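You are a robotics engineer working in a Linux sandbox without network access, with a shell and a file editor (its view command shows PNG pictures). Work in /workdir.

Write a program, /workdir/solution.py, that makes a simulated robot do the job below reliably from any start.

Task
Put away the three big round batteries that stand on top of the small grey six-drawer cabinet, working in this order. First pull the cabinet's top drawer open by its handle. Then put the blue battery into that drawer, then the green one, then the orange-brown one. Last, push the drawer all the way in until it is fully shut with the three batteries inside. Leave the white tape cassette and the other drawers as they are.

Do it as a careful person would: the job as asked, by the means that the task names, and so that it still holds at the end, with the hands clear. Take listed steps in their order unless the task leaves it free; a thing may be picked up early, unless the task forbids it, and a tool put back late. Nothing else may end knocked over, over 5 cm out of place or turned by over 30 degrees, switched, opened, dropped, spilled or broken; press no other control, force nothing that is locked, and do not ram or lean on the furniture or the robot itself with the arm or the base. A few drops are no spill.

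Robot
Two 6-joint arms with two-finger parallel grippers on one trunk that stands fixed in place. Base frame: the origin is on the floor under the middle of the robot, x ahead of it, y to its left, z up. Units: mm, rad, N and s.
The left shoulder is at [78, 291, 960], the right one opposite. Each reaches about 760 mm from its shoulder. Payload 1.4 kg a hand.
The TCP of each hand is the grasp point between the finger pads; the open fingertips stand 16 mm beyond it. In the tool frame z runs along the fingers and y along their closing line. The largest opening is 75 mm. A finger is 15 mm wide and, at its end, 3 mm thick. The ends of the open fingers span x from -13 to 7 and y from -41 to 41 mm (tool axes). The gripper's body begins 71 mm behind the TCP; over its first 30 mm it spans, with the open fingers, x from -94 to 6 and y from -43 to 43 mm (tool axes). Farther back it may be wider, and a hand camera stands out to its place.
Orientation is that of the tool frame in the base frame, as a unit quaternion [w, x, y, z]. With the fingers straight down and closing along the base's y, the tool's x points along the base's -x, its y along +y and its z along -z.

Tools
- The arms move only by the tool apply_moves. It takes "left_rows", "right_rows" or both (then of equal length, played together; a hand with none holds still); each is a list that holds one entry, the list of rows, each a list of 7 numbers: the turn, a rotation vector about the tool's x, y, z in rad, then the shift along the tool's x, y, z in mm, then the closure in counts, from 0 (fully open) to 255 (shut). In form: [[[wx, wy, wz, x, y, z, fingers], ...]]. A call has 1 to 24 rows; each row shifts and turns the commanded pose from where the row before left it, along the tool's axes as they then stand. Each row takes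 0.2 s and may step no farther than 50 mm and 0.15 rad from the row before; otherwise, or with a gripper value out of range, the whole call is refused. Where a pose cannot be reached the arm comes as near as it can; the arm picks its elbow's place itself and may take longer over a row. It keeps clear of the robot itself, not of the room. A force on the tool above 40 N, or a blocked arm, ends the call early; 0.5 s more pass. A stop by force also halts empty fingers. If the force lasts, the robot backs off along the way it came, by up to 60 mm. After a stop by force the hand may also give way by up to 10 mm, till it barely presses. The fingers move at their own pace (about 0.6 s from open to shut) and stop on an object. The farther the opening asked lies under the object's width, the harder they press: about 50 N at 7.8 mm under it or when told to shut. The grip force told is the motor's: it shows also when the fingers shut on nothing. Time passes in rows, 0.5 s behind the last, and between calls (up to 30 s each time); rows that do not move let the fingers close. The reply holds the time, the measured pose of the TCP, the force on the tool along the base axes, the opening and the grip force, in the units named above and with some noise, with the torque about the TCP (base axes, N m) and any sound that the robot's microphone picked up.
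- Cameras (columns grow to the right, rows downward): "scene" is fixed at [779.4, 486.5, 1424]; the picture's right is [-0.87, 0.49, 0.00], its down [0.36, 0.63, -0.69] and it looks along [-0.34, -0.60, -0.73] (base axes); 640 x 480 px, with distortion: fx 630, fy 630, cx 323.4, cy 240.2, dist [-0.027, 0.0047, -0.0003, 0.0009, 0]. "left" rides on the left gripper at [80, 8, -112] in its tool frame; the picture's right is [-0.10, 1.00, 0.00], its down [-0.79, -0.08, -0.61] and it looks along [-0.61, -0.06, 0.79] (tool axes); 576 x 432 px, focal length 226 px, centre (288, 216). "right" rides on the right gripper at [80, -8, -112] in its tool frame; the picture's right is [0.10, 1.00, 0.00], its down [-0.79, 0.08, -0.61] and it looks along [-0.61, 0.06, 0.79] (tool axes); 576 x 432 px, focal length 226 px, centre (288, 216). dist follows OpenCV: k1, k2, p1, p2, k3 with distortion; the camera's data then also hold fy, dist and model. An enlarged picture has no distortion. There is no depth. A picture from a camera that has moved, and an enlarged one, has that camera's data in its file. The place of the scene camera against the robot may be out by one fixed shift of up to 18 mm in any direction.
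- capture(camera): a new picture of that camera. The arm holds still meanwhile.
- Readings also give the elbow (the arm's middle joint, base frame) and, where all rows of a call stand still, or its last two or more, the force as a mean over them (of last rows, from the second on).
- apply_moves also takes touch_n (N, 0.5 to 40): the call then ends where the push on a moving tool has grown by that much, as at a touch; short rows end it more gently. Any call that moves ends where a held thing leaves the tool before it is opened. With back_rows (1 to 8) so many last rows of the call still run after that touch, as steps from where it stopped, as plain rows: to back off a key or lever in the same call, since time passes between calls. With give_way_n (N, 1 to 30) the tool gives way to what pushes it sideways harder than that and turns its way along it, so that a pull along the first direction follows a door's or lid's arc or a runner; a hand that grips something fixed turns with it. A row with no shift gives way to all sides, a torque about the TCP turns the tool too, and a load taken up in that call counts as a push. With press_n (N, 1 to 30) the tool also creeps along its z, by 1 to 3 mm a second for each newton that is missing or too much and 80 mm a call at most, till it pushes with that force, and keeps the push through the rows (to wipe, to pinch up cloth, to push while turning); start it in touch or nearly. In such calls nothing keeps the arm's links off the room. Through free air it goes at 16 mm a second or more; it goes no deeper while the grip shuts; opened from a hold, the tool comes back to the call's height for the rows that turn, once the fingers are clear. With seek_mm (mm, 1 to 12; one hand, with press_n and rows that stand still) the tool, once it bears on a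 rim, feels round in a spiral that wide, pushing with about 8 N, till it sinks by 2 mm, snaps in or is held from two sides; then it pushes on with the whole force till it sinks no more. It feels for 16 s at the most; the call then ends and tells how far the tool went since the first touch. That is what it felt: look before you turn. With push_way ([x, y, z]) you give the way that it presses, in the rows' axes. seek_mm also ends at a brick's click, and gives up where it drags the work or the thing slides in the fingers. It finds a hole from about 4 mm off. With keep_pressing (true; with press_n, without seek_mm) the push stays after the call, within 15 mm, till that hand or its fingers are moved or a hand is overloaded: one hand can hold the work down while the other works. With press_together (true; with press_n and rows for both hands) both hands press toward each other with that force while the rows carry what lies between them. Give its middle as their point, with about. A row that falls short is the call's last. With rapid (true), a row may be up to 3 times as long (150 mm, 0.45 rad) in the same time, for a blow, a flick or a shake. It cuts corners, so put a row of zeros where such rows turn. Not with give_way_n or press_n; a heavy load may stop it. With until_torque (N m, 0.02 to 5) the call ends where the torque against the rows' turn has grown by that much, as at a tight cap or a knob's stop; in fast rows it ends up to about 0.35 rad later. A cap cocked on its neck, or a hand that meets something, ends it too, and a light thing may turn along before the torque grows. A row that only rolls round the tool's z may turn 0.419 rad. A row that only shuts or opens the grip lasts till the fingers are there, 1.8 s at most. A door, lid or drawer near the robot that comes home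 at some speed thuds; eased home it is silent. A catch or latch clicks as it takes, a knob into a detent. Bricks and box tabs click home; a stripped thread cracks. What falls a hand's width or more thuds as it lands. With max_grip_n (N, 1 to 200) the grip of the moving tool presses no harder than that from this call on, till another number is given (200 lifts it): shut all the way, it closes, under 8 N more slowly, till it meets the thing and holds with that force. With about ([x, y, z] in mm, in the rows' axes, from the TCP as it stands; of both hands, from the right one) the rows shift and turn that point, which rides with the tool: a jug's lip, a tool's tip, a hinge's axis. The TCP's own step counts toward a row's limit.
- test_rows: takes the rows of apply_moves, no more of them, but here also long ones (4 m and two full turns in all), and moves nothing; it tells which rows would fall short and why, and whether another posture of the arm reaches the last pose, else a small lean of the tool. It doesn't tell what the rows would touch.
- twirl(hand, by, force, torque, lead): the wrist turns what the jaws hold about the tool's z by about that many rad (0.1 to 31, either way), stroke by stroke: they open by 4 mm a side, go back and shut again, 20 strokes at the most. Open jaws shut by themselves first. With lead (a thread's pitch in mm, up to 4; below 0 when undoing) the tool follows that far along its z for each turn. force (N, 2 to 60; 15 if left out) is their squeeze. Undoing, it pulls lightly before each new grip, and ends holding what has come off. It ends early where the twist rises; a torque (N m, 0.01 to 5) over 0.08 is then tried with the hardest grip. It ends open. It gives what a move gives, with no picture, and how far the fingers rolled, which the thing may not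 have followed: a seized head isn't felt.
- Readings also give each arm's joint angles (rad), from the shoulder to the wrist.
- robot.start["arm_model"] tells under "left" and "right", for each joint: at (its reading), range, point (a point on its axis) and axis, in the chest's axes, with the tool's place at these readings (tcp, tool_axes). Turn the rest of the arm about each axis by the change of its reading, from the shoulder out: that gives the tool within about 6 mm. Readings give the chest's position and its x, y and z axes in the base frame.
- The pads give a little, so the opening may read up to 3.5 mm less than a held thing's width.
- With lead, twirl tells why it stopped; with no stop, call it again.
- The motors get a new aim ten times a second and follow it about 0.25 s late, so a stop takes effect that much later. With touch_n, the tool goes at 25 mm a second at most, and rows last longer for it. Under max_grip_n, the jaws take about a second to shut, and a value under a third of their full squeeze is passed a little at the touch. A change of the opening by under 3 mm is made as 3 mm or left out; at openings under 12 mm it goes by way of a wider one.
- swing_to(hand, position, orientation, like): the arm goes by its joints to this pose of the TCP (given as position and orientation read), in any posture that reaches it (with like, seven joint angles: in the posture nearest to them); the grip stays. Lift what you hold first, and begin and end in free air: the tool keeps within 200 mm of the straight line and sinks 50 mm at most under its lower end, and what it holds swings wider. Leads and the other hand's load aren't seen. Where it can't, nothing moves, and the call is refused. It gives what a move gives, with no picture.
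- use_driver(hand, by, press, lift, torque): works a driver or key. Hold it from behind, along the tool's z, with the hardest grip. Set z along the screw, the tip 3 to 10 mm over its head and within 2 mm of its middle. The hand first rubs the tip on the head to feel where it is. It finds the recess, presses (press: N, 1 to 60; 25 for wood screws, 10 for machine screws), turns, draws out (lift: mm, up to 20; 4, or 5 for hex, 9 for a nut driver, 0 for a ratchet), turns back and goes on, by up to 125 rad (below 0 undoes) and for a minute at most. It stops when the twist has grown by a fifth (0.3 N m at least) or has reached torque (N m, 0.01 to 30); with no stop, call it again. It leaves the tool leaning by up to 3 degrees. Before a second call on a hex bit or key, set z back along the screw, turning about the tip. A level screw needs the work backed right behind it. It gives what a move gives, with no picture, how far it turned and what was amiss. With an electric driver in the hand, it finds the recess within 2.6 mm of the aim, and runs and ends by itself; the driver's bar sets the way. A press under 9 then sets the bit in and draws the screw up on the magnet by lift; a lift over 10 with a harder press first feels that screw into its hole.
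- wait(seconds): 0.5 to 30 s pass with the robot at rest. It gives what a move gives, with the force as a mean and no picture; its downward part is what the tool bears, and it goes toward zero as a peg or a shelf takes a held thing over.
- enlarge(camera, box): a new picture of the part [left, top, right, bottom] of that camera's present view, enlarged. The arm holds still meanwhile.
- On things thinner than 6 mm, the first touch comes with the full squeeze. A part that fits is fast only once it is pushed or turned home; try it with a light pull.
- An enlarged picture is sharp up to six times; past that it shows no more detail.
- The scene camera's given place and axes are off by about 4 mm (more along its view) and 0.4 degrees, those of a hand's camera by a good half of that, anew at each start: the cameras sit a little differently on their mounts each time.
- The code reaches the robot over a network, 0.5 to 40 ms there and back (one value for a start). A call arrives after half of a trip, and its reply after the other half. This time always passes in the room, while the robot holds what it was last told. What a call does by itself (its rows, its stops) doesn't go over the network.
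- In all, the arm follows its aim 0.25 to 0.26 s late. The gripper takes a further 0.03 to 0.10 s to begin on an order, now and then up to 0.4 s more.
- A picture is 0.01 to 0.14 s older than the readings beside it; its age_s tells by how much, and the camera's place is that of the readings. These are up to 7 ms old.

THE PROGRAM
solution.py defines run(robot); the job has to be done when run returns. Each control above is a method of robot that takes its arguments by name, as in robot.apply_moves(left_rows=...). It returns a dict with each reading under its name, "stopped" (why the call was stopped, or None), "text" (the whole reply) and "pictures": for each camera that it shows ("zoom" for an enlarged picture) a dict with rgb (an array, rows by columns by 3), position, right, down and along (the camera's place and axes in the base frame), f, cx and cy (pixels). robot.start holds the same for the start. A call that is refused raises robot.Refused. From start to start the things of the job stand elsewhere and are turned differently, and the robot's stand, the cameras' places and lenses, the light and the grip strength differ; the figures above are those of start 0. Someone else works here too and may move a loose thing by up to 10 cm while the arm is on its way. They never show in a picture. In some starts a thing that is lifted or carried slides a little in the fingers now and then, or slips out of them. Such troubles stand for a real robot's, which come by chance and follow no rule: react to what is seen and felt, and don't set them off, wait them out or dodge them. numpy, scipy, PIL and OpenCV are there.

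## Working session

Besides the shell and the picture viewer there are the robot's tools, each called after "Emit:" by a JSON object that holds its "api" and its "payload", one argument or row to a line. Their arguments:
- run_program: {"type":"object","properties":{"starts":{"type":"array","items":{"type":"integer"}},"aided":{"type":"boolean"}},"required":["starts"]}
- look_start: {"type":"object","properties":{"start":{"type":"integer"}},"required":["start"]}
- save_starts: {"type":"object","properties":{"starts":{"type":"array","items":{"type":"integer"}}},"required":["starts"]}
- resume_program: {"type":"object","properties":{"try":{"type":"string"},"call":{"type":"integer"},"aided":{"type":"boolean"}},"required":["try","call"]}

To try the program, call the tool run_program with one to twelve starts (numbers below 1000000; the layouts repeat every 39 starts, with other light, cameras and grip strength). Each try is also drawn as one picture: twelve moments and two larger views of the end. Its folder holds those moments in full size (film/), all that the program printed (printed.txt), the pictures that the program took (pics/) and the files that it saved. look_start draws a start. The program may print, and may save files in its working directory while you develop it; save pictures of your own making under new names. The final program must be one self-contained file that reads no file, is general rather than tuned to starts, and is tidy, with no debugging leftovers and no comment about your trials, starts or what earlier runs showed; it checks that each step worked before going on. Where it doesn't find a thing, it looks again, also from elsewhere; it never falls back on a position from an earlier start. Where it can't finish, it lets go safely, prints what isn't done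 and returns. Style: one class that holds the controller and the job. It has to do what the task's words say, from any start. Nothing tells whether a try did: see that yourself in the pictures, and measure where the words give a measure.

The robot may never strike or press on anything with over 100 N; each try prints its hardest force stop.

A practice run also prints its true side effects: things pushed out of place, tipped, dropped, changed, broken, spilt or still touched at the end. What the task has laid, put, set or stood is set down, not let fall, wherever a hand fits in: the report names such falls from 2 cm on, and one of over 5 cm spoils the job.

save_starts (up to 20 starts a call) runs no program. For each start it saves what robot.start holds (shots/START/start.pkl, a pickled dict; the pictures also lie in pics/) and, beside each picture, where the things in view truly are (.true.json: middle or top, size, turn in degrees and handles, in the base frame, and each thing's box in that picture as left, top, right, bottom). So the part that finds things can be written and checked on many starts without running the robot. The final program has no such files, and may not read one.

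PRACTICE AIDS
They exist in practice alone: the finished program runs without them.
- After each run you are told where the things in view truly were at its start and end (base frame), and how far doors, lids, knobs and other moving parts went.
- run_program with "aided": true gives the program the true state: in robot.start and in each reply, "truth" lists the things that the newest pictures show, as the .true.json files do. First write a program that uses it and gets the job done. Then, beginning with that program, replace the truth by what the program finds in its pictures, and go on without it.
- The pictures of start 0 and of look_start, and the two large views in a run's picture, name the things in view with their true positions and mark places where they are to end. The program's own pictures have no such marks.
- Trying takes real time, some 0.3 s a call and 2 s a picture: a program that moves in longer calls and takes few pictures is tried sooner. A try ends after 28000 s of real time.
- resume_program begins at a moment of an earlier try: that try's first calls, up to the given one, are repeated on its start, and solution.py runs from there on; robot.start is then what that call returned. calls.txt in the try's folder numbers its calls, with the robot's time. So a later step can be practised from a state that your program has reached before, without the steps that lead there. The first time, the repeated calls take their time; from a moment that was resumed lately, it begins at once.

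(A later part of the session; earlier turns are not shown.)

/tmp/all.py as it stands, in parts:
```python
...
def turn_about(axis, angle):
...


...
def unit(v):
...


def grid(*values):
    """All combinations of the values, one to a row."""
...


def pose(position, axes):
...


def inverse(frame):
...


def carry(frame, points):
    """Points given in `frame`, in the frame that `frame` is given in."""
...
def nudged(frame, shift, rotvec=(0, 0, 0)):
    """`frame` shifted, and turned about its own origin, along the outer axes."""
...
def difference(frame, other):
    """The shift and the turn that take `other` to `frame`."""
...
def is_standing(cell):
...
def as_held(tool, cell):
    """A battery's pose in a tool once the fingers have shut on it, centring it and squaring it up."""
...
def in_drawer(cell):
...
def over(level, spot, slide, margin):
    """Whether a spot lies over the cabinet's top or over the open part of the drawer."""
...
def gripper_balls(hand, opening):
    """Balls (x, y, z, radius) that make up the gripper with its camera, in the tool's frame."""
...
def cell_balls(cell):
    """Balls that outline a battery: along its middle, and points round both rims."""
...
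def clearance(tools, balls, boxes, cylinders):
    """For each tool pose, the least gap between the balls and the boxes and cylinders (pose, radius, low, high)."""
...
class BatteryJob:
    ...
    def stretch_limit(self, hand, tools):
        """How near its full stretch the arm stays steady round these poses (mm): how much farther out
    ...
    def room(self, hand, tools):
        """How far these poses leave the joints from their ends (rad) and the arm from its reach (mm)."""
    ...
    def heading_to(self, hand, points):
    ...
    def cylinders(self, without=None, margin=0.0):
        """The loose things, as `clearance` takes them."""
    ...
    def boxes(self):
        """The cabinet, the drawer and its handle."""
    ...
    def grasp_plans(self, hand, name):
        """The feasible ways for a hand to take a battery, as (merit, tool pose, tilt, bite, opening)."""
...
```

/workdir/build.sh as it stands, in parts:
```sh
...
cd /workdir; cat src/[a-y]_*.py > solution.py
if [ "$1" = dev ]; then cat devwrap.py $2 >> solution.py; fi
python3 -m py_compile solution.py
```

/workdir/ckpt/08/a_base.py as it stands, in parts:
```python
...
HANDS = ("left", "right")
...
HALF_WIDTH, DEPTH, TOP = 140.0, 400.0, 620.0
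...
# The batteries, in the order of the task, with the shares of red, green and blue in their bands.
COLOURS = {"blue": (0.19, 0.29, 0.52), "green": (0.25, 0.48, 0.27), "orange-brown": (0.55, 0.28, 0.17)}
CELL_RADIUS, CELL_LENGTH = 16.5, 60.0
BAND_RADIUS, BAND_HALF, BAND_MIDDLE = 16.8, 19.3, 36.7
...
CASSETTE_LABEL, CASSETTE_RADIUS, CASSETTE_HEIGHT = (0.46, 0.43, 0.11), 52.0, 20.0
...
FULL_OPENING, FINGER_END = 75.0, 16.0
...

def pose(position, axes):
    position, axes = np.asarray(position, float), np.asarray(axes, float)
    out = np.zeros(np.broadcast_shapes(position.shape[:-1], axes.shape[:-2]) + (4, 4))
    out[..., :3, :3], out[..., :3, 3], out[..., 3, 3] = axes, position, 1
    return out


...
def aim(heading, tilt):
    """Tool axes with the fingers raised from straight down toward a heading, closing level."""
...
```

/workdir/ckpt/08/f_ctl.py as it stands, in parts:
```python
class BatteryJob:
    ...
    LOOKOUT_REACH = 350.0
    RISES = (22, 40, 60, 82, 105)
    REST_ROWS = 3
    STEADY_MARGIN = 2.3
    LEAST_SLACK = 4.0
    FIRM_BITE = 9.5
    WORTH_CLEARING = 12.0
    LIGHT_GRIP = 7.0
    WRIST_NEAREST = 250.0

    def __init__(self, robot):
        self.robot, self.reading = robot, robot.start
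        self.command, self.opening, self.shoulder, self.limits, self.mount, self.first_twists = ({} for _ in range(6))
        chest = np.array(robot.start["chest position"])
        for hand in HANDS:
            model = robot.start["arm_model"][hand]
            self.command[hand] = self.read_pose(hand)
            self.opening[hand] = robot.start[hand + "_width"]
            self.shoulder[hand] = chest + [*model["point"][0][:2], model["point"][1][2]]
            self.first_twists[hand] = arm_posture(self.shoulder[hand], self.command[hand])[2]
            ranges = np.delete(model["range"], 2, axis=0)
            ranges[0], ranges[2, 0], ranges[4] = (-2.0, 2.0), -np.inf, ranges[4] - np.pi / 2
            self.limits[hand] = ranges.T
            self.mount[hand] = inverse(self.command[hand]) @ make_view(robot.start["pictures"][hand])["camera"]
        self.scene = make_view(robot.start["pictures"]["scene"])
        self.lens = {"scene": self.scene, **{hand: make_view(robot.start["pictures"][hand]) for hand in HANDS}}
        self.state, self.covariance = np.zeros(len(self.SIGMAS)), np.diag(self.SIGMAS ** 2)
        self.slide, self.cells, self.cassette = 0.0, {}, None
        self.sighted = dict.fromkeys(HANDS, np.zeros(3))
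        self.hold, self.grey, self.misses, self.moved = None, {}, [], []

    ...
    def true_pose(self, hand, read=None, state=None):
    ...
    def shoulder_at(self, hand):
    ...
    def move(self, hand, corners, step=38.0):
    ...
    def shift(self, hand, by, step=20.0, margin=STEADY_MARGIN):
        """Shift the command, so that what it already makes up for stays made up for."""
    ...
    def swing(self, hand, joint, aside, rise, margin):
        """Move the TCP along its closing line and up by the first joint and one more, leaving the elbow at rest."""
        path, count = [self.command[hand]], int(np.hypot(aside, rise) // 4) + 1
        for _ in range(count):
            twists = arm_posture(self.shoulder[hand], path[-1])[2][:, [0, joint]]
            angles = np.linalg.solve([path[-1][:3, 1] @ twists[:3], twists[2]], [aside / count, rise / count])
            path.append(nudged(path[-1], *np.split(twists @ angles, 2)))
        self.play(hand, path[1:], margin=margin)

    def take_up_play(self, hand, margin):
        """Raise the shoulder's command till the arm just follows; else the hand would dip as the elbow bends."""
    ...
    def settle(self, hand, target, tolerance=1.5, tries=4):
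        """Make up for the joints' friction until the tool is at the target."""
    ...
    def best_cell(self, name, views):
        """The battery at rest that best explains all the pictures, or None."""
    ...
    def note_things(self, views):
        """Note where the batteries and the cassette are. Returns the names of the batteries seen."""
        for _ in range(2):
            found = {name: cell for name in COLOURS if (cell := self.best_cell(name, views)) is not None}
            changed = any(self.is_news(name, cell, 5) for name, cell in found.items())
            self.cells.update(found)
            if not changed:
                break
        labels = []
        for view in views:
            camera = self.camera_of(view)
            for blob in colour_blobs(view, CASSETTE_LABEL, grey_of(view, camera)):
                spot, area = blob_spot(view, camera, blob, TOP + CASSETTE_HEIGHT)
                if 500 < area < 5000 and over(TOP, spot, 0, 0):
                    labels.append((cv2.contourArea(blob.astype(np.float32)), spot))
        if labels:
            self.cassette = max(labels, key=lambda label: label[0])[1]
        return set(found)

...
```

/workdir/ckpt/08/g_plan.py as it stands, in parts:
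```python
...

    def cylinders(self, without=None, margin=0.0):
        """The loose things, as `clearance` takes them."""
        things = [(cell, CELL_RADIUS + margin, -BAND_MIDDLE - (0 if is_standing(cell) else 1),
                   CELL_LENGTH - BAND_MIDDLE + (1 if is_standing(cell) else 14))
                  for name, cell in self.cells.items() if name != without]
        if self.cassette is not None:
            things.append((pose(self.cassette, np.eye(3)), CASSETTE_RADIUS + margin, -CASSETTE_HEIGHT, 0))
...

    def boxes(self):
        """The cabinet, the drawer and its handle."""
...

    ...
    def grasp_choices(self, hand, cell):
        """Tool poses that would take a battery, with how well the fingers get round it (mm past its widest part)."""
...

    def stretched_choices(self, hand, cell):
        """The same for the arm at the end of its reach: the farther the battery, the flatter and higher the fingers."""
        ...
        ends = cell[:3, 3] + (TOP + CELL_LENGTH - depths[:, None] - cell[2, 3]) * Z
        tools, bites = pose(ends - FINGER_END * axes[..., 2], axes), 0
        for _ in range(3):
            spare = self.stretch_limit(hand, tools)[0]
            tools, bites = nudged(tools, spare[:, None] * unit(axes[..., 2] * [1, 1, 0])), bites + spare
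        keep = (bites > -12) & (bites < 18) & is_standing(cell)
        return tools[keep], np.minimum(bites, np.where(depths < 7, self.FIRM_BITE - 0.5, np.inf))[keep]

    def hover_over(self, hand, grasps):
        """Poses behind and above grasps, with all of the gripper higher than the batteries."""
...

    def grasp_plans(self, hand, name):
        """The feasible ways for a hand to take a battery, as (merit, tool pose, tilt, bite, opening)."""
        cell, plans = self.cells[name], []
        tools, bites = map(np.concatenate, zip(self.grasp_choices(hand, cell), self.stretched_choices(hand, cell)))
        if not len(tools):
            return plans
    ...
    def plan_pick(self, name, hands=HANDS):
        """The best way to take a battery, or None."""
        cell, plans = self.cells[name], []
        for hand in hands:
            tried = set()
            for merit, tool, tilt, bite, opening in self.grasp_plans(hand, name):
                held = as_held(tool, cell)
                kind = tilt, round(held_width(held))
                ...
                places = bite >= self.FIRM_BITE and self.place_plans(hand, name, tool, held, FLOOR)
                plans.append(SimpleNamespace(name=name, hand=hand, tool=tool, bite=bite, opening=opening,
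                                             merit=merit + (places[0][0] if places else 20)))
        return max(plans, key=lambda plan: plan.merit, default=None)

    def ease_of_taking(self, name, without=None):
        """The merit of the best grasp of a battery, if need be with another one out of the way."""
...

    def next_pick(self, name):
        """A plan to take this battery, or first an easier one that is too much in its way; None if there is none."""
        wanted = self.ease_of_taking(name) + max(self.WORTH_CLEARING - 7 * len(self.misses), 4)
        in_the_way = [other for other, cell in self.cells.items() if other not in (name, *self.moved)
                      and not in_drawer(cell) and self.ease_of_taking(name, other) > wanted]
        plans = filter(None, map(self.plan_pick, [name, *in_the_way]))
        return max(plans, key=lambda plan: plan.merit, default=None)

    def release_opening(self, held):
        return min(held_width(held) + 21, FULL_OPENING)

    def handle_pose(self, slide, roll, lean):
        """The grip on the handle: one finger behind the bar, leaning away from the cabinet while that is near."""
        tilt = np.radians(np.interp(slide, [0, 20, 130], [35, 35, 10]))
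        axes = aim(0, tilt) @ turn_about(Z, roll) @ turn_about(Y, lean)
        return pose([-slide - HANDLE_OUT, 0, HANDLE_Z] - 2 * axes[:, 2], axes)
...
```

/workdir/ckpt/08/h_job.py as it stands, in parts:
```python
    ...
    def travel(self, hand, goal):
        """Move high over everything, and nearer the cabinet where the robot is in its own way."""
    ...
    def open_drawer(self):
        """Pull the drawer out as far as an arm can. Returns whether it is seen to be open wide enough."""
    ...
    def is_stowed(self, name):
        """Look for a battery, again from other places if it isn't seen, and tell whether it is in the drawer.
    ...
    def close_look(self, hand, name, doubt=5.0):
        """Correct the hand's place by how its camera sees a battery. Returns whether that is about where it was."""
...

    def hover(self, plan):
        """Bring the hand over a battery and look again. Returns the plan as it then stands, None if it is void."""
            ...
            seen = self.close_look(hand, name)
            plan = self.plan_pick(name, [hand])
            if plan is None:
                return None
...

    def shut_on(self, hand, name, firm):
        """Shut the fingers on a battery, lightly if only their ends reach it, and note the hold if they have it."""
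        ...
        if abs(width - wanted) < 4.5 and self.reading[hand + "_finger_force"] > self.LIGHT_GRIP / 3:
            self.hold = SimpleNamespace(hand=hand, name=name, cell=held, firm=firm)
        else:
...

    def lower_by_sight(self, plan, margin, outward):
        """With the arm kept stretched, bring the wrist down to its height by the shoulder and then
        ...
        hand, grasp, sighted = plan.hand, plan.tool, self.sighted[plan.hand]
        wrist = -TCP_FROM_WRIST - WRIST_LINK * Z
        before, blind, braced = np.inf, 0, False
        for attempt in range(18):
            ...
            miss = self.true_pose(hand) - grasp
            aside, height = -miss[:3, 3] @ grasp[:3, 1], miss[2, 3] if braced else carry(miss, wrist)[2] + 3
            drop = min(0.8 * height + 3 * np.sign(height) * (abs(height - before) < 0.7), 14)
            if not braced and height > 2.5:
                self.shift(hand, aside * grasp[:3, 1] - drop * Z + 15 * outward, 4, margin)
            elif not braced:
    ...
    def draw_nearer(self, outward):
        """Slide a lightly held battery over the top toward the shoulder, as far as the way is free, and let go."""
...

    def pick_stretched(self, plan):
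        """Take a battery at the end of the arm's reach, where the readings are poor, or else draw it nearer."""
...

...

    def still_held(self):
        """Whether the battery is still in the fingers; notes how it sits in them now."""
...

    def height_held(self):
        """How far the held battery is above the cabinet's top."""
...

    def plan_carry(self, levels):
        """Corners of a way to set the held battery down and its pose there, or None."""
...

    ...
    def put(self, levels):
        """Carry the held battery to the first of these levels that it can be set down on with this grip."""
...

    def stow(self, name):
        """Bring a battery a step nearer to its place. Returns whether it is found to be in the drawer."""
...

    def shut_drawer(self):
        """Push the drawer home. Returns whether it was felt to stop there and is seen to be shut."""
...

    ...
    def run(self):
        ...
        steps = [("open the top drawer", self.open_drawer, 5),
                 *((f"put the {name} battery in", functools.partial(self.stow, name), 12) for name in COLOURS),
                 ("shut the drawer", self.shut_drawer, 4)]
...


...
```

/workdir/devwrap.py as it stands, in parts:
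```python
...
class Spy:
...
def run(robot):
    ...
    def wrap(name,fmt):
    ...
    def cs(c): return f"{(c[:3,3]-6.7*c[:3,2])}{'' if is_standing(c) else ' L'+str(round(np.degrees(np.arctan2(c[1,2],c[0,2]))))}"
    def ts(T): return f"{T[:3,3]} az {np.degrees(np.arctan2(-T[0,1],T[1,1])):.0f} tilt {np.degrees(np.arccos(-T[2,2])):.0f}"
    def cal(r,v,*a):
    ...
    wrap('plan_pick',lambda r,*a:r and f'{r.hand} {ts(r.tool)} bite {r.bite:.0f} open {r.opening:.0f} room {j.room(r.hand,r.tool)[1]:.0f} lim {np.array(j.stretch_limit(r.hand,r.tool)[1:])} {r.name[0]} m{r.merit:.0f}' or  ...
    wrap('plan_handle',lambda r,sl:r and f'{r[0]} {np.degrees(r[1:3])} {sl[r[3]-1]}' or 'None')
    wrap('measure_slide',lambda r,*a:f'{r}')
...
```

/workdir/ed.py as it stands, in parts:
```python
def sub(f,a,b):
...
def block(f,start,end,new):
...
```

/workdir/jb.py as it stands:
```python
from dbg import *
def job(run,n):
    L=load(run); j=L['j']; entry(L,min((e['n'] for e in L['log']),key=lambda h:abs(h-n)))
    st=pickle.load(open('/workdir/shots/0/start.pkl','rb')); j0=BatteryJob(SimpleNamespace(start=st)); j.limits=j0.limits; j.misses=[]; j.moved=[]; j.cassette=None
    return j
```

```bash
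cd /workdir && cat > /tmp/r1.py <<'EOF'
import sys; sys.path.insert(0,'/workdir')
from jb import *
def spare(j,points):
    out=[]
    for hand in HANDS:
        axes=aim(j.heading_to(hand,points),np.radians(71))
        ends=points*[1,1,0]+(TOP+CELL_LENGTH-4)*Z
        out.append(j.stretch_limit(hand,pose(ends-FINGER_END*axes[...,2],axes))[0])
    return np.array(out)
for run,name,n in (('054_start89','orange-brown',150),('054_start97','blue',45)):
    j=job(run,n); c=j.cells[name]
    if name=='blue':
        for o in ('green','orange-brown'):
            print(o,[(round(p[0]),p[2],round(p[3])) for p in j.grasp_plans('right',o)[:6]])
    hand='right'
    for gt in (10,25,32,38,44,49,54):
        ax=aim(0,np.radians(gt)); T=pose((CELL_LENGTH-BAND_MIDDLE-15)*Z-15*ax[:,2],ax); held=inverse(T)
        h,t,r,sd=grid(j.heading_to(hand,c[:3,3])+np.radians(np.arange(-30,31,3)),np.radians((55,60,65,70,75,80)),np.radians(range(-180,180,15)),(-1,1)).T
        axes=aim(h,t)@turn_about(Z,r); nrm=sd[:,None]*unit(np.cross(Z,-axes@held[:3,2]))
        touch=c[:3,3]*[1,1,0]+(TOP+44)*Z-2*CELL_RADIUS*nrm
        tools=pose(touch-axes@carry(held,(7-BAND_MIDDLE)*Z),axes)
        jo,st=j.room(hand,nudged(tools,-10*nrm)); balls=np.concatenate([gripper_balls(hand,31),cell_balls(held)])
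        gap=clearance(tools,balls,j.boxes(),[]); g2=clearance(tools,gripper_balls(hand,31),[],j.cylinders()[list(j.cells).index(name):][:1])
        ok=(jo>0.06)&(st>0)&(gap>6)&(g2>2)
        sp=spare(j,c[:3,3]+60*nrm)
        for s in(1,):
            m=np.where(ok&(sd==s),sp.max(0),-99); i=m.argmax()
            print(gt,s,ok.sum(),f'{m[i]:.0f}',sp[:,i],np.degrees([h[i]-j.heading_to(hand,c[:3,3]),t[i],r[i]]),f'st {st[i]:.1f} gap {gap[i]:.0f} {g2[i]:.0f}',tools[i,:3,3],'axis',np.degrees(np.arccos((axes[i]@held[:3,2])[2])).round())
print(j.limits)
EOF
python3 /tmp/r1.py
```

```text
10 1 2170 14 [ 2.1 14. ] [ 30.  70. -75.] st 1.3 gap 26 26 [205.3 -61.5 683.5] axis 68.0
25 1 1978 19 [ 4.1 18.8] [-3. 65. 75.] st 0.7 gap 26 22 [207.4 -53.7 688.7] axis 61.0
32 1 1902 22 [ 5.3 22.2] [-6. 65. 90.] st 1.2 gap 27 26 [208.8 -54.7 684. ] axis 69.0
38 1 1834 25 [ 6.1 25.2] [-9. 70. 75.] st 1.4 gap 26 23 [211.7 -53.3 685.1] axis 65.0
44 1 1685 27 [ 6.5 26.9] [-12.  75.  75.] st 0.1 gap 24 23 [212.3 -53.2 681.6] axis 69.0
49 1 1627 28 [ 6.8 28.3] [-15.  75.  60.] st 0.6 gap 26 21 [215.6 -49.6 688.2] axis 58.0
54 1 1502 28 [ 6.8 28.2] [-21.  75.  60.] st 0.5 gap 26 22 [215.7 -47.9 688.5] axis 57.0
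green [(88, np.float64(54.0), 16), (88, np.float64(54.0), 16), (88, np.float64(54.0), 16), (88, np.float64(54.0), 16), (88, np.float64(54.0), 16), (88, np.float64(54.0), 16)]
orange-brown [(80, np.float64(59.0), 16), (80, np.float64(59.0), 16), (79, np.float64(59.0), 16), (78, np.float64(63.0), 10), (77, np.float64(63.0), 10), (76, np.float64(59.0), 10)]
10 1 1121 -15 [-15.5 -19.5] [ 18.  70. -60.] st 0.1 gap 27 26 [ 148.5 -107.9  685. ] axis 65.0
25 1 1072 -13 [-13.3 -15.8] [-15.  65.  90.] st 0.0 gap 26 26 [ 148.9 -101.6  684.9] axis 67.0
32 1 1002 -14 [-14.1 -17.2] [-21.  65. 105.] st 1.1 gap 24 25 [ 146.1 -100.6  679.2] axis 76.0
38 1 963 -19 [-19.2 -25.2] [-12.  75.  15.] st 0.5 gap 7 13 [151.1 -95.5 697.5] axis 39.0
44 1 956 -23 [-23.4 -30.9] [-3. 75.  0.] st 1.7 gap 12 12 [151.8 -95.4 700.5] axis 31.0
49 1 969 -26 [-25.7 -33.8] [-6. 75.  0.] st 1.3 gap 14 12 [152.6 -93.5 702. ] axis 26.0
54 1 980 -28 [-28.2 -36.8] [-9. 75.  0.] st 0.2 gap 15 12 [153.6 -91.7 703.4] axis 21.0
{'left': array([[-2. , -1.5, -inf, -1.5, -1.5, -2.1],
       [ 2. ,  2.1,  3.1,  1.5,  1.5,  2.1]]), 'right': array([[-2. , -1.5, -inf, -1.5, -1.5, -2.1],
       [ 2. ,  2.1,  3.1,  1.5,  1.5,  2.1]])}
```

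```bash
cd /workdir && grep -n "cylinders(" src/*.py | grep -v "cylinders(name)"; cat > /tmp/e.py <<'EOF'
import sys; sys.path.insert(0,'/workdir')
from ed import *
block('g_plan.py','    def cylinders(self','    def boxes(self)','''    def cylinders(self, *without):
        """The loose things, as `clearance` takes them."""
        things = [(cell, CELL_RADIUS, -BAND_MIDDLE - (0 if is_standing(cell) else 1),
                   CELL_LENGTH - BAND_MIDDLE + (1 if is_standing(cell) else 14))
                  for name, cell in self.cells.items() if name not in without]
        if self.cassette is not None:
            things.append((pose(self.cassette, np.eye(3)), CASSETTE_RADIUS, -CASSETTE_HEIGHT, 0))
        return things

''')
block('g_plan.py','    def hover_over(self','    def grasp_plans(','''    def hand_balls(self, hand):
        """Balls for the wide open gripper and what it holds."""
        load = [cell_balls(self.hold.cell)] if self.hold else []
        return np.concatenate([gripper_balls(hand, FULL_OPENING), *load])

    def hover_over(self, hand, grasps):
        """Poses behind and above grasps, with all of the gripper higher than the batteries."""
        balls = self.hand_balls(hand)
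        lowest = (grasps[..., 2:3, :3] @ balls[:, :3].T - balls[:, 3]).min(-1) + grasps[..., 2:3, 3]
        rise = np.maximum(TOP + CELL_LENGTH + 18 - lowest, 50)
        return nudged(grasps, rise * Z - 25 * grasps[..., :3, 2] * [1, 1, 0])

''')
sub('g_plan.py','''        tools, bites = pose(ends - FINGER_END * axes[..., 2], axes), 0
        for _ in range(3):
            spare = self.stretch_limit(hand, tools)[0]
            tools, bites = nudged(tools, spare[:, None] * unit(axes[..., 2] * [1, 1, 0])), bites + spare
''','''        tools, bites = self.at_limit(hand, pose(ends - FINGER_END * axes[..., 2], axes), unit(axes[..., 2] * [1, 1, 0]))
''')
sub('g_plan.py','''    def stretched_choices(self''','''    def at_limit(self, hand, tools, directions):
        """Tool poses shifted along directions to the end of the arm's reach, and by how much."""
        total = 0
        for _ in range(4):
            spare = self.stretch_limit(hand, tools)[0]
            tools, total = nudged(tools, spare[..., None] * directions), total + spare
        return tools, total

    def stretched_choices(self''')
sub('g_plan.py','''                plans.append(SimpleNamespace(name=name, hand=hand, tool=tool, bite=bite, opening=opening,
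                                             merit=merit + (places[0][0] if places else 20)))
        return max(plans, key=lambda plan: plan.merit, default=None)
''','''                plans.append(SimpleNamespace(name=name, hand=hand, tool=tool, bite=bite, opening=opening, far=None,
                                             merit=merit + (places[0][0] if places else 20),
                                             again=functools.partial(self.plan_pick, name, [hand])))
        return best_of(plans)

    def spare_reach(self, spots, hands=HANDS):
        """How far the better arm's fingertips get past the middle of batteries that stand at these spots (mm)."""
        ends = spots * [1, 1, 0] + (TOP + CELL_LENGTH - 4) * Z
        axes = {hand: aim(self.heading_to(hand, spots), np.radians(71)) for hand in hands}
        return np.max([self.stretch_limit(hand, pose(ends - FINGER_END * a[..., 2], a))[0]
                       for hand, a in axes.items()], axis=0)

    def is_too_far(self, name):
        """Whether a battery stands beyond the fingers' reach, or so near its end that they keep missing it."""
        cell, misses = self.cells[name], sum(missed.name == name for missed in self.misses)
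        return is_standing(cell) and not in_drawer(cell) and self.spare_reach(cell[:3, 3]) < (0 if misses < 3 else 12)

    def plan_sweep(self, hand, name, borrowed, held):
        """How the side of a borrowed battery, sitting as `held` in the hand, best pushes a far one along and
        inward while the stretched arm swings about its shoulder; None if that brings it no nearer."""
        spot, shoulder = self.cells[name][:3, 3], self.shoulder_at(hand)
        out = (spot - shoulder) * [1, 1, 0]
        headings, tilts, rolls, sides = grid(np.arange(-24, 25, 3), (65, 70, 75), np.arange(-105, 106, 15), (-1, 1)).T
        axes = aim(self.heading_to(hand, spot) + np.radians(headings), np.radians(tilts))
        axes = axes @ turn_about(Z, np.radians(rolls))
        ahead = -axes @ held[:3, 2]
        normals = sides[:, None] * unit(np.cross(Z, ahead))
        beside = spot * [1, 1, 0] + (TOP + self.SWEEP_HEIGHT) * Z - 2 * CELL_RADIUS * normals
        tools, past = self.at_limit(hand, pose(beside - axes @ carry(held, -BAND_MIDDLE * Z), axes), ahead)
        past, inward = past * np.hypot(*ahead.T[:2]), -normals @ unit(out)
        keep = (past > 5) & (past < 24) & (inward > -0.05) & (inward < 0.5) & (self.room(hand, tools)[0] > 0.1)
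        if not keep.any():
            return None
        tools, past, inward, sides = tools[keep], past[keep], inward[keep], sides[keep]
        lengths = np.arange(-self.SWEEP_GAP, 125, self.SWEEP_GAP)[:, None]
        swings = turn_about(Z, lengths * sides / np.linalg.norm(out))
        ways = pose(shoulder - swings @ shoulder, swings) @ tools
        drawn = np.clip(lengths * inward, -10, 32 - past)
        spots = spot - out + (swings @ unit(out)) * (np.linalg.norm(out) - drawn)[..., None]
        things, grip = self.cylinders(name, borrowed), gripper_balls(hand, 2 * CELL_RADIUS)
        gaps = np.minimum.reduce([clearance(ways, np.concatenate([grip, cell_balls(held)]), self.boxes(), things),
                                  clearance(pose(spots, np.eye(3)), cell_balls(np.eye(4)), [], things) - 8,
                                  np.where(over(TOP, spots, 0, -45), np.inf, 0)])
        gaps, gains = np.minimum.accumulate(gaps), self.spare_reach(spots) - self.spare_reach(spot)
        merits = (np.minimum(gains + self.spare_reach(spot), 18) + 1.2 * np.minimum(past, 14)
                  + 0.6 * np.minimum(gaps, 16) - 0.08 * lengths)
        merits[(gaps < 6) | (gains < 8)] = -np.inf
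        step, i = np.unravel_index(np.argmax(merits), merits.shape)
        plan = SimpleNamespace(name=name, hand=hand, tool=ways[0, i], opening=0, merit=merits[step, i],
                               length=sides[i] * (lengths[step, 0] + self.SWEEP_GAP), past=past[i], inward=inward[i], gain=gains[step, i], gap=gaps[step, i],
                               again=functools.partial(self.plan_sweep, hand, name, borrowed, held))
        return plan if np.isfinite(plan.merit) else None

    def plan_borrow(self, far, name, hands=HANDS):
        """The best way to take a battery by its very end so as to sweep a far one nearer with it, or None."""
        cell, plans = self.cells[name], []
        for hand in hands if is_standing(cell) else ():
            if self.spare_reach(self.cells[far][:3, 3], [hand]) < -45:
                continue
            best = {plan[2]: plan for plan in self.grasp_plans(hand, name)[::-1] if plan[3] == FINGER_END}
            for merit, tool, tilt, bite, opening in (best[tilt] for tilt in sorted(best)[:3]):
                tool = nudged(tool, -np.interp(tilt, [35, 60], [14, 6]) * tool[:3, 2])
                if sweep := self.plan_sweep(hand, far, name, as_held(tool, cell)):
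                    plans.append(SimpleNamespace(name=name, hand=hand, tool=tool, bite=bite, opening=opening, far=far,
                                                 merit=sweep.merit + 0.3 * merit,
                                                 again=functools.partial(self.plan_borrow, far, name, [hand])))
        return best_of(plans)

    def plan_fetch(self, far):
        """A plan to borrow a battery for bringing a far one nearer, or first to move one that may then serve.
        Only where none is left on the top, the last one that went into the drawer is taken out again."""
        others = [name for name in COLOURS if name in self.cells and name != far]
        others = [name for name in others if not in_drawer(self.cells[name])] or others[-1:]
        plan = best_of(self.plan_borrow(far, name) for name in others)
        unmoved = [name for name in others if name not in self.moved and not in_drawer(self.cells[name])
                   and not self.is_too_far(name)]
        return plan or best_of(map(self.plan_pick, unmoved))
''')
sub('g_plan.py','''        plans = filter(None, map(self.plan_pick, [name, *in_the_way]))
        return max(plans, key=lambda plan: plan.merit, default=None)
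''','''        return best_of(map(self.plan_pick, [name, *in_the_way]))
''')
sub('a_base.py','''def pose(position, axes):''','''def best_of(plans):
    return max(filter(None, plans), key=lambda plan: plan.merit, default=None)


def pose(position, axes):''')
sub('f_ctl.py','''    WRIST_NEAREST = 250.0
''','''    WRIST_NEAREST = 250.0
    SWEEP_HEIGHT, SWEEP_GAP = 42.0, 12.0
''')
EOF
python3 /tmp/e.py && cat > /tmp/r2.py <<'EOF'
import sys; sys.path.insert(0,'/workdir')
from jb import *
def ts(T): return f"{T[:3,3]} az {np.degrees(np.arctan2(T[1,2],T[0,2])):.0f} tilt {np.degrees(np.arccos(-T[2,2])):.0f} roll {np.degrees(np.arctan2(T[2,1],-T[2,0])):.0f}"
def show(j,far):
    t=time.time(); p=j.plan_fetch(far); print('fetch',p and (p.name,p.hand,ts(p.tool),p.far,round(p.merit)),round(time.time()-t,1),'s')
    if p and p.far:
        s=j.plan_sweep(p.hand,far,p.name,as_held(p.tool,j.cells[p.name])); print('   ',ts(s.tool),{k:round(float(v),2) for k,v in vars(s).items() if k in('length','past','inward','gain','gap','merit')})
def at(x,y): return pose([x,y,TOP+BAND_MIDDLE],np.eye(3))
j=job('054_start89',150); j.hold=None; j.cassette=np.array([340,0,640.]); print(j.spare_reach(j.cells['orange-brown'][:3,3])); show(j,'orange-brown')
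j.cells['blue']=at(136,27); j.cells['green']=at(107,111); show(j,'orange-brown')
j.cells['blue']=at(40,-100);  show(j,'orange-brown')
j=job('054_start97',45); j.hold=None; j.cassette=np.array([340,0,640.]); print(j.spare_reach(j.cells['blue'][:3,3])); show(j,'blue')
j.cells['green']=at(40,-100); j.moved=['green']; show(j,'blue')
j.cells['orange-brown']=at(40,100); j.moved+=['orange-brown']; show(j,'blue')
EOF
python3 /tmp/r2.py
```

```text
src/g_plan.py:3:    def cylinders(self, without=None, margin=0.0):
-3.4964947876860126
fetch ('green', 'right', '[-79.4  29.8 574.8] az 93 tilt 10 roll 0', 'orange-brown', 64) 0.3 s
    [209.1 -58.1 680.6] az 17 tilt 65 roll 60 {'merit': 37.68, 'length': 96.0, 'past': 16.81, 'inward': 0.17, 'gain': 21.65, 'gap': 19.12}
fetch ('blue', 'right', '[129.4  24.2 671.2] az 23 tilt 49 roll 0', 'orange-brown', 62) 0.2 s
    [219.4 -58.5 674.7] az -7 tilt 65 roll 90 {'merit': 36.55, 'length': 96.0, 'past': 13.05, 'inward': 0.47, 'gain': 24.35, 'gap': 19.63}
fetch ('blue', 'right', '[  35.7 -100.7  678.3] az 10 tilt 18 roll 0', 'orange-brown', 65) 0.4 s
    [212.  -57.  683.7] az 14 tilt 65 roll 45 {'merit': 37.68, 'length': 96.0, 'past': 14.96, 'inward': 0.22, 'gain': 23.19, 'gap': 18.24}
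-25.57262893561308
fetch ('green', 'right', '[  83.7 -106.2  664.7] az 12 tilt 54 roll 0', None, 140) 0.7 s
fetch ('orange-brown', 'right', '[ 77.2 -27.2 670.7] az 27 tilt 59 roll 0', None, 128) 0.5 s
fetch None 0.1 s
```

```bash
cd /workdir && cat >> /tmp/r2.py <<'EOF'
print(sorted({(p[2],p[3]) for p in j.grasp_plans('right','green')}))
def held_for(gt,back):
    ax=aim(0,np.radians(gt)); return inverse(pose((CELL_LENGTH-BAND_MIDDLE-15)*Z-back*ax[:,2],ax))
for gt,back in ((10,14),(18,14),(25,14),(32,14),(38,13),(44,11),(38,16),(44,16)):
    s=j.plan_sweep('right','blue','green',held_for(gt,back))
    print(gt,s and (ts(s.tool),{k:round(float(v),2) for k,v in vars(s).items() if k in('length','past','inward','gain','gap','merit')}))
for xy in ((40,-100),(30,-110),(25,-115),(25,-60)):
    j.cells['green']=at(*xy); print(xy,sorted({p[2] for p in j.grasp_plans('right','green') if p[3]==16}))
EOF
python3 /tmp/r2.py | tail -13
```

```text
[(np.float64(38.0), np.float64(16.0)), (np.float64(44.0), np.float64(16.0)), (np.float64(49.0), np.float64(16.0)), (np.float64(54.0), np.float64(10.0)), (np.float64(54.0), np.float64(16.0)), (np.float64(59.0), np.float64(10.0)), (np.float64(59.0), np.float64(16.0)), (np.float64(63.0), np.float64(10.0))]
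10 ('[ 150.4 -106.4  680.2] az 5 tilt 65 roll 90', {'merit': 34.8, 'length': 132.0, 'past': 14.03, 'inward': -0.02, 'gain': 46.7, 'gap': 20.62})
18 ('[ 150.6 -104.2  679.5] az -4 tilt 65 roll 90', {'merit': 34.8, 'length': 132.0, 'past': 14.79, 'inward': -0.02, 'gain': 46.34, 'gap': 20.55})
25 ('[ 150.4 -107.6  676.9] az -4 tilt 70 roll 90', {'merit': 32.94, 'length': 120.0, 'past': 11.65, 'inward': 0.09, 'gain': 45.67, 'gap': 22.7})
32 ('[ 150.4 -109.7  677.3] az -7 tilt 70 roll 90', {'merit': 28.87, 'length': 120.0, 'past': 8.26, 'inward': 0.17, 'gain': 50.4, 'gap': 23.99})
38 None
44 None
38 ('[ 151.3 -112.2  677.9] az -7 tilt 70 roll 90', {'merit': 27.23, 'length': 108.0, 'past': 6.09, 'inward': 0.27, 'gain': 46.77, 'gap': 24.79})
44 None
(40, -100) [np.float64(38.0), np.float64(44.0), np.float64(49.0), np.float64(54.0), np.float64(59.0)]
(30, -110) [np.float64(32.0), np.float64(38.0), np.float64(44.0), np.float64(49.0), np.float64(54.0), np.float64(59.0)]
(25, -115) [np.float64(32.0), np.float64(38.0), np.float64(44.0), np.float64(49.0), np.float64(54.0), np.float64(59.0)]
(25, -60) [np.float64(38.0), np.float64(44.0), np.float64(49.0), np.float64(54.0), np.float64(59.0)]
```

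```bash
cd /workdir && cat > /tmp/e.py <<'EOF'
import sys; sys.path.insert(0,'/workdir')
from ed import *
sub('g_plan.py','''    def at_limit(self''','''    def end_choices(self, hand, cell):
        """The same for a hold on its very top, which leaves most of it standing out beyond the fingers."""
        headings, tilts = grid(np.arange(-40, 41, 10), (10, 18, 25, 29, 32, 35, 38, 44, 49, 54, 59)).T
        axes = aim(self.heading_to(hand, cell[:3, 3]) + np.radians(headings), np.radians(tilts))
        back = np.interp(tilts, [35, 60], [14, 6])[:, None]
        tools = pose(carry(cell, (CELL_LENGTH - BAND_MIDDLE - 15) * Z) - back * axes[..., 2], axes)
        keep = (self.room(hand, tools)[1] > self.LEAST_SLACK) & is_standing(cell)
        return tools[keep], np.full(keep.sum(), FINGER_END)

    def at_limit(self''')
sub('g_plan.py','''    def grasp_plans(self, hand, name):''','''    def grasp_plans(self, hand, name, by_end=False):''')
sub('g_plan.py','''        tools, bites = map(np.concatenate, zip(self.grasp_choices(hand, cell), self.stretched_choices(hand, cell)))
''','''        kinds = [self.end_choices] if by_end else [self.grasp_choices, self.stretched_choices]
        tools, bites = map(np.concatenate, zip(*(choices(hand, cell) for choices in kinds)))
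''')
sub('g_plan.py','''        for hand in hands if is_standing(cell) else ():
            if self.spare_reach(self.cells[far][:3, 3], [hand]) < -45:
                continue
            best = {plan[2]: plan for plan in self.grasp_plans(hand, name)[::-1] if plan[3] == FINGER_END}
            for merit, tool, tilt, bite, opening in (best[tilt] for tilt in sorted(best)[:3]):
                tool = nudged(tool, -np.interp(tilt, [35, 60], [14, 6]) * tool[:3, 2])
''','''        for hand in hands:
            best = {plan[2]: plan for plan in self.grasp_plans(hand, name, by_end=True)[::-1]}
            for merit, tool, _, bite, opening in (best[tilt] for tilt in sorted(best)[:3]):
''')
sub('g_plan.py','''    def spare_reach(self, spots, hands=HANDS):''','''    def spare_reach(self, spots):''')
sub('g_plan.py','''np.radians(71)) for hand in hands}''','''np.radians(71)) for hand in HANDS}''')
sub('f_ctl.py','SWEEP_GAP = 42.0','SWEEP_GAP = 45.0')
EOF
python3 /tmp/e.py; python3 /tmp/r2.py | head -12
```

```text
-3.4964947876860126
fetch ('green', 'right', '[-82.2  26.9 573.7] az 63 tilt 25 roll 0', 'orange-brown', 63) 0.4 s
    [215.5 -54.1 686.3] az 8 tilt 65 roll 45 {'merit': 37.68, 'length': 96.0, 'past': 16.24, 'inward': 0.25, 'gain': 22.4, 'gap': 18.83}
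fetch ('blue', 'right', '[129.4  24.2 671.2] az 23 tilt 49 roll 0', 'orange-brown', 63) 0.4 s
    [220.2 -57.7 677.4] az -7 tilt 65 roll 90 {'merit': 37.68, 'length': 96.0, 'past': 14.21, 'inward': 0.47, 'gain': 23.64, 'gap': 22.29}
fetch ('blue', 'right', '[ 34.7 -97.4 677.7] az -26 tilt 25 roll 0', 'orange-brown', 63) 0.6 s
    [215.5 -54.1 686.3] az 8 tilt 65 roll 45 {'merit': 37.68, 'length': 96.0, 'past': 16.24, 'inward': 0.25, 'gain': 22.4, 'gap': 18.81}
-25.57262893561308
fetch ('green', 'right', '[  83.7 -106.2  664.7] az 12 tilt 54 roll 0', None, 140) 0.8 s
fetch ('green', 'right', '[  32.3 -102.4  676.5] az 17 tilt 35 roll 0', 'blue', 45) 0.2 s
    [ 155.  -108.3  695.4] az 17 tilt 75 roll 0 {'merit': 20.34, 'length': 132.0, 'past': 6.48, 'inward': 0.0, 'gain': 47.96, 'gap': 6.94}
fetch ('green', 'right', '[  32.9 -102.2  676.9] az 17 tilt 32 roll 0', 'blue', 54) 0.2 s
```

```bash
cd /workdir && cat > /tmp/e.py <<'EOF'
import sys; sys.path.insert(0,'/workdir')
from ed import *
sub('g_plan.py','''                                             merit=merit + (places[0][0] if places else 20),
                                             again=functools.partial(self.plan_pick, name, [hand])))''','''                                             merit=merit + (places[0][0] if places else 20)))''')
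sub('g_plan.py',''', gap=gaps[step, i],
                               again=functools.partial(self.plan_sweep, hand, name, borrowed, held))''',''', gap=gaps[step, i])''')
sub('g_plan.py','''0.3 * merit,
                                                 again=functools.partial(self.plan_borrow, far, name, [hand])))''','''0.3 * merit))''')
block('g_plan.py','    def plan_fetch(self','    def ease_of_taking','''    def plan_fetch(self, far):
        """A plan to borrow a battery for sweeping a far one nearer, or first to move one that may then serve.
        Only where none is left on the top, the last one that went into the drawer is taken out again."""
        others = [name for name in self.cells if name not in (far, *self.stowed)]
        plan = best_of(self.plan_borrow(far, name) for name in others or self.stowed[-1:])
        return plan or best_of(self.plan_pick(name) for name in others
                               if name not in self.moved and not self.is_too_far(name))

''')
block('g_plan.py','    def next_pick(self','    def release_opening','''    def next_pick(self, name):
        """What to take next, and the levels that it may go to: this battery, or first one that helps
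        to bring a far one within reach, or an easier one that is too much in its way."""
        for far in filter(self.is_too_far, self.cells if len(self.moved) < 6 else ()):
            if plan := self.plan_fetch(far):
                return plan, (TOP,)
        wanted = self.ease_of_taking(name) + max(self.WORTH_CLEARING - 7 * len(self.misses), 4)
        in_the_way = [other for other, cell in self.cells.items() if other not in (name, *self.moved)
                      and not in_drawer(cell) and self.ease_of_taking(name, other) > wanted]
        plan = best_of(map(self.plan_pick, [name, *in_the_way]))
        if plan is None:
            raise InterruptedError(f"the {name} battery cannot be reached")
        return plan, (FLOOR, TOP) if plan.name == name else (TOP,)

''')
sub('f_ctl.py','''        self.hold, self.grey, self.misses, self.moved = None, {}, [], []''','''        self.hold, self.grey, self.misses, self.moved, self.stowed = None, {}, [], [], []''')
sub('f_ctl.py','''        """Move the TCP along its closing line and up by the first joint and one more, leaving the elbow at rest."""''','''        """Move the TCP to the left and up by the first joint and one more, leaving the elbow at rest."""''')
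sub('f_ctl.py','''np.linalg.solve([path[-1][:3, 1] @ twists[:3], twists[2]]''','''np.linalg.solve([unit(twists[:3, 0]) @ twists[:3], twists[2]]''')
sub('f_ctl.py','''            found = {name: cell for name in COLOURS if (cell := self.best_cell(name, views)) is not None}
''','''            found = {name: cell for name in at_rest if (cell := self.best_cell(name, views)) is not None}
''')
sub('f_ctl.py','''Returns the names of the batteries seen."""
''','''Returns the names of the batteries seen."""
        at_rest = [name for name in COLOURS if not (self.hold and self.hold.name == name)]
''')
sub('h_job.py','''    def hover(self, plan):''','''    def hover(self, plan, replan):''')
sub('h_job.py','''            plan = self.plan_pick(name, [hand])
''','''            plan = replan()
''')
sub('h_job.py','''cell=held, firm=firm)''','''cell=held, firm=firm, upright=None)''')
sub('h_job.py','''        wrist = -TCP_FROM_WRIST - WRIST_LINK * Z
''','''        wrist, across = -TCP_FROM_WRIST - WRIST_LINK * Z, unit(np.cross(Z, grasp[:3, 2]))
''')
sub('h_job.py','-miss[:3, 3] @ grasp[:3, 1], miss','-miss[:3, 3] @ across, miss')
sub('h_job.py','aside * grasp[:3, 1] - drop','aside * across - drop')
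block('h_job.py','    def pick_stretched(self','    def still_held(self','''    def pinch(self, plan, margin, outward):
        """Take the battery between the fingers' ends, or draw it nearer if they don't get round it far enough."""
        bite = plan.bite + difference(self.true_pose(plan.hand), plan.tool)[:3] @ outward
        self.shut_on(plan.hand, plan.name, min(plan.bite, bite - 1.5) > self.FIRM_BITE)
        if self.hold and not self.hold.firm:
            self.draw_nearer(outward)

    def sweep(self, plan, margin, _):
        for length in (plan.length, -1.5 * self.SWEEP_GAP * np.sign(plan.length)):
            self.swing(plan.hand, WRIST, length, 0, margin)

    def reach_out(self, plan, action):
        """Act on a battery at the end of the arm's reach, where the readings are poor, and rise again."""
        hand, goal, sighted = plan.hand, plan.tool, self.sighted[plan.hand]
        outward, margin = unit((goal[:3, 3] - self.shoulder_at(hand)) * [1, 1, 0]), self.stretch_limit(hand, goal)[1]
        above = nudged(goal, 32 * Z - 10 * outward, 0.04 * np.cross(outward, Z))
        self.move(hand, [self.hover_over(hand, goal), above], 15)
        self.shift(hand, 60 * outward, margin=margin)
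        if self.lower_by_sight(plan, margin, outward):
            action(plan, margin, outward)
        self.take_up_play(hand, margin)
        self.shift(hand, 30 * Z - 10 * outward, 6)
        self.sighted[hand] = sighted

    def pick(self, first):
        """Try to take a battery; a miss is noted, so that the next plan differs."""
        hand, name, far = first.hand, first.name, first.far
        plan = self.hover(first, lambda: self.plan_borrow(far, name, [hand]) if far else self.plan_pick(name, [hand]))
        if plan is not None:
            self.opening[hand] = plan.opening
            if self.room(hand, plan.tool)[1] < self.LEAST_SLACK:
                self.reach_out(plan, self.pinch)
            else:
                self.move(hand, [self.hover_over(hand, plan.tool), nudged(plan.tool, 6 * Z)], 15)
                if self.close_look(hand, name) or not is_standing(self.cells[name]):
                    self.settle(hand, plan.tool)
                    self.shut_on(hand, name, True)
        if not self.hold:
            self.misses.append(plan or first)
        elif name in self.stowed:
            self.stowed.remove(name)

    def bring_nearer(self, far):
        """Sweep a far battery toward the arms with the side of the one that is held."""
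        hold, hand = self.hold, self.hold.hand

        def replan():
            return self.plan_sweep(hand, far, hold.name, hold.cell) if self.still_held() else None

        self.lift(self.RISES[0])
        self.lift(CELL_LENGTH + 30)
        hold.upright, plan = self.true_pose(hand), replan()
        if plan and (plan := self.hover(plan, replan)):
            self.reach_out(plan, self.sweep)

''')
sub('h_job.py','''    def plan_carry(self''','''    def lift(self, height):
        """Raise the held battery to about that height over the cabinet's top."""
        for _ in range(3):
            if self.height_held() < height - 8:
                self.shift(self.hold.hand, (height + 8 - self.height_held()) * Z, 7)

    def plan_carry(self''')
sub('h_job.py','''        for _ in range(3):
            if self.height_held() < self.RISES[0] - 8:
                self.shift(hold.hand, (self.RISES[0] + 8 - self.height_held()) * Z, 7)
''','''        self.lift(self.RISES[0] if hold.upright is None else CELL_LENGTH + 30)
        if hold.upright is not None:
            self.travel(hold.hand, hold.upright)
            hold.upright = None
''')
sub('h_job.py','''        self.lift(self.RISES[0])
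        self.lift(CELL_LENGTH + 30)
''','''        self.lift(CELL_LENGTH + 30)
''')
block('h_job.py','    def stow(self','    def shut_drawer','''    def stow(self, last):
        """Bring the next battery a step nearer to its place. Returns whether all up to `last` are seen to be in."""
        if self.hold:
            self.put((TOP,))
        name = next(name for name in COLOURS if name not in self.stowed)
        if self.is_stowed(name):
            self.stowed.append(name)
            return name == last
        if self.slide < self.OPEN_ENOUGH:
            self.open_drawer()
            return False
        plan, levels = self.next_pick(name)
        self.pick(plan)
        if self.hold and plan.far:
            self.bring_nearer(plan.far)
        if self.hold:
            self.put(levels)
        return False

''')
sub('h_job.py','name), 12) for','name), 14) for')
sub('devwrap.py','''    wrap('plan_handle\'''','''    wrap('plan_borrow',lambda r,*a:r and f'{r.hand} {ts(r.tool)} {r.name[0]} for {r.far[0]} m{r.merit:.0f}' or 'None')
    wrap('hover',lambda r,*a:(f'SWEEP {ts(r.tool)} roll {np.degrees(np.arctan2(r.tool[2,1],-r.tool[2,0])):.0f} '+str({k:round(float(v),2) for k,v in vars(r).items() if k in("length","past","inward","gain","gap")})) if r and hasattr(r,'length') else None)
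    wrap('plan_handle\'''')
sub('devwrap.py',"""{np.degrees(np.arctan2(-T[0,1],T[1,1])):.0f} tilt""","""{np.degrees(np.arctan2(T[1,2],T[0,2])):.0f} tilt""")
EOF
python3 /tmp/e.py; ./build.sh dev
```

```text
(no output)
```

Emit:
{"api": "run_program", "payload": {
  "starts": [89,97],
  "aided": true
}}

```text
start 89: the program ran to its end; ended at 365 s after 293 calls; force stops 0; side effects: none; picture: runs/055_start89/film.png
truly, at the start (base frame, mm): top manuals cabinet drawer middle [648.0, -70.0, 537.0], slid to 0.0 (shut 0.0, open 315.0); d cell middle [666.0, -43.0, 650.0], turned -78.0 degrees; d cell middle [637.0, 41.0, 650.0], turned -146.0 degrees; d cell middle [751.0, -75.0, 650.0], turned -161.0 degrees; dehumidifier power button middle [562.0, -515.0, 920.0], slid to -0.0 (shut 0.0, open 4.0); furnace service switch middle [425.0, 498.0, 780.0], turned to 50.0 degrees (shut 0.0, open 50.0)
truly, at the end (base frame, mm): top manuals cabinet drawer middle [648.0, -70.0, 537.0], slid to 0.0 (shut 0.0, open 315.0); d cell middle [684.0, -86.0, 531.0], turned -20.0 degrees; d cell middle [633.0, -35.0, 545.0], turned 159.0 degrees; dehumidifier power button middle [562.0, -515.0, 920.0], slid to -0.0 (shut 0.0, open 4.0); furnace service switch middle [425.0, 498.0, 780.0], turned to 50.0 degrees (shut 0.0, open 50.0); furnace burner door middle [248.0, 543.0, 1160.0], turned to 0.0 degrees (shut 0.0, open 100.0)
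truly, parts that move: top manuals cabinet drawer slides from 0 (shut) to 315 (open) mm: 0 at the start, 0 to 235.3 on the way, 0 at the end; dehumidifier power button slides from 0 (shut) to 4 (open) mm: -0 at the start, -0 to -0 on the way, -0 at the end; furnace service switch turns from 0 (shut) to 50 (open) degrees: 50 at the start, 50 to 50 on the way, 50 at the end; furnace burner door turns from 0 (shut) to 100 (open) degrees: 0 at the start, 0 to 0 on the way, 0 at the end; second manuals cabinet drawer slides from 0 (shut) to 315 (open) mm: 0 at the start, 0 to 0 on the way, 0 at the end; third manuals cabinet drawer slides from 0 (shut) to 315 (open) mm: 0 at the start, 0 to 0 on the way, 0 at the end; fourth manuals cabinet drawer slides from 0 (shut) to 315 (open) mm: 0 at the start, 0 to 0 on the way, 0 at the end; fifth manuals cabinet drawer slides from 0 (shut) to 315 (open) mm: 0 at the start, 0 to 0 on the way, 0 at the end
Done: open the top drawer.
An attempt was broken off: the right arm was stopped: stopped in row 13 (right hand): the held thing left the tool; the commanded pose is now the measured one.
Done: put the blue battery in.
Done: put the green battery in.
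Done: put the orange-brown battery in.
Done: shut the drawer.

start 97: the program ran to its end; ended at 235 s after 207 calls; force stops 0; side effects: none; picture: runs/055_start97/film.png
truly, at the start (base frame, mm): top manuals cabinet drawer middle [698.0, -20.0, 537.0], slid to 0.0 (shut 0.0, open 315.0); d cell middle [757.0, -75.0, 650.0], turned -73.0 degrees; d cell middle [664.0, -126.0, 650.0], turned -136.0 degrees; d cell middle [662.0, -45.0, 650.0], turned -52.0 degrees; dehumidifier power button middle [612.0, -465.0, 920.0], slid to -0.0 (shut 0.0, open 4.0)
truly, at the end (base frame, mm): top manuals cabinet drawer middle [454.0, -20.0, 537.0], slid to 243.3 (shut 0.0, open 315.0); d cell middle [757.0, -75.0, 650.0], turned -73.0 degrees; top manuals cabinet drawer inside top [528.0, -20.0, 516.0], turned -90.0 degrees; d cell middle [624.0, -118.0, 650.0], turned -175.0 degrees; d cell middle [617.0, 82.0, 650.0], turned -33.0 degrees; dehumidifier power button middle [612.0, -465.0, 920.0], slid to -0.0 (shut 0.0, open 4.0); furnace service switch middle [475.0, 548.0, 780.0], turned to 50.0 degrees (shut 0.0, open 50.0); furnace burner door middle [298.0, 593.0, 1160.0], turned to 0.0 degrees (shut 0.0, open 100.0)
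truly, parts that move: top manuals cabinet drawer slides from 0 (shut) to 315 (open) mm: 0 at the start, 0 to 243.3 on the way, 243.3 at the end; dehumidifier power button slides from 0 (shut) to 4 (open) mm: -0 at the start, -0 to -0 on the way, -0 at the end; furnace burner door turns from 0 (shut) to 100 (open) degrees: 0 at the start, 0 to 0 on the way, 0 at the end; second manuals cabinet drawer slides from 0 (shut) to 315 (open) mm: 0 at the start, 0 to 0 on the way, 0 at the end; third manuals cabinet drawer slides from 0 (shut) to 315 (open) mm: 0 at the start, 0 to 0 on the way, 0 at the end; fourth manuals cabinet drawer slides from 0 (shut) to 315 (open) mm: 0 at the start, 0 to 0 on the way, 0 at the end; fifth manuals cabinet drawer slides from 0 (shut) to 315 (open) mm: 0 at the start, 0 to 0 on the way, 0 at the end; furnace service switch turns from 0 (shut) to 50 (open) degrees: 50 at the start, 50 to 50 on the way, 50 at the end
Done: open the top drawer.
An attempt was broken off: the blue battery cannot be reached.
An attempt was broken off: the blue battery cannot be reached.
An attempt was broken off: the blue battery cannot be reached.
Not done: put the blue battery in; put the green battery in; put the orange-brown battery in; shut the drawer.
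```

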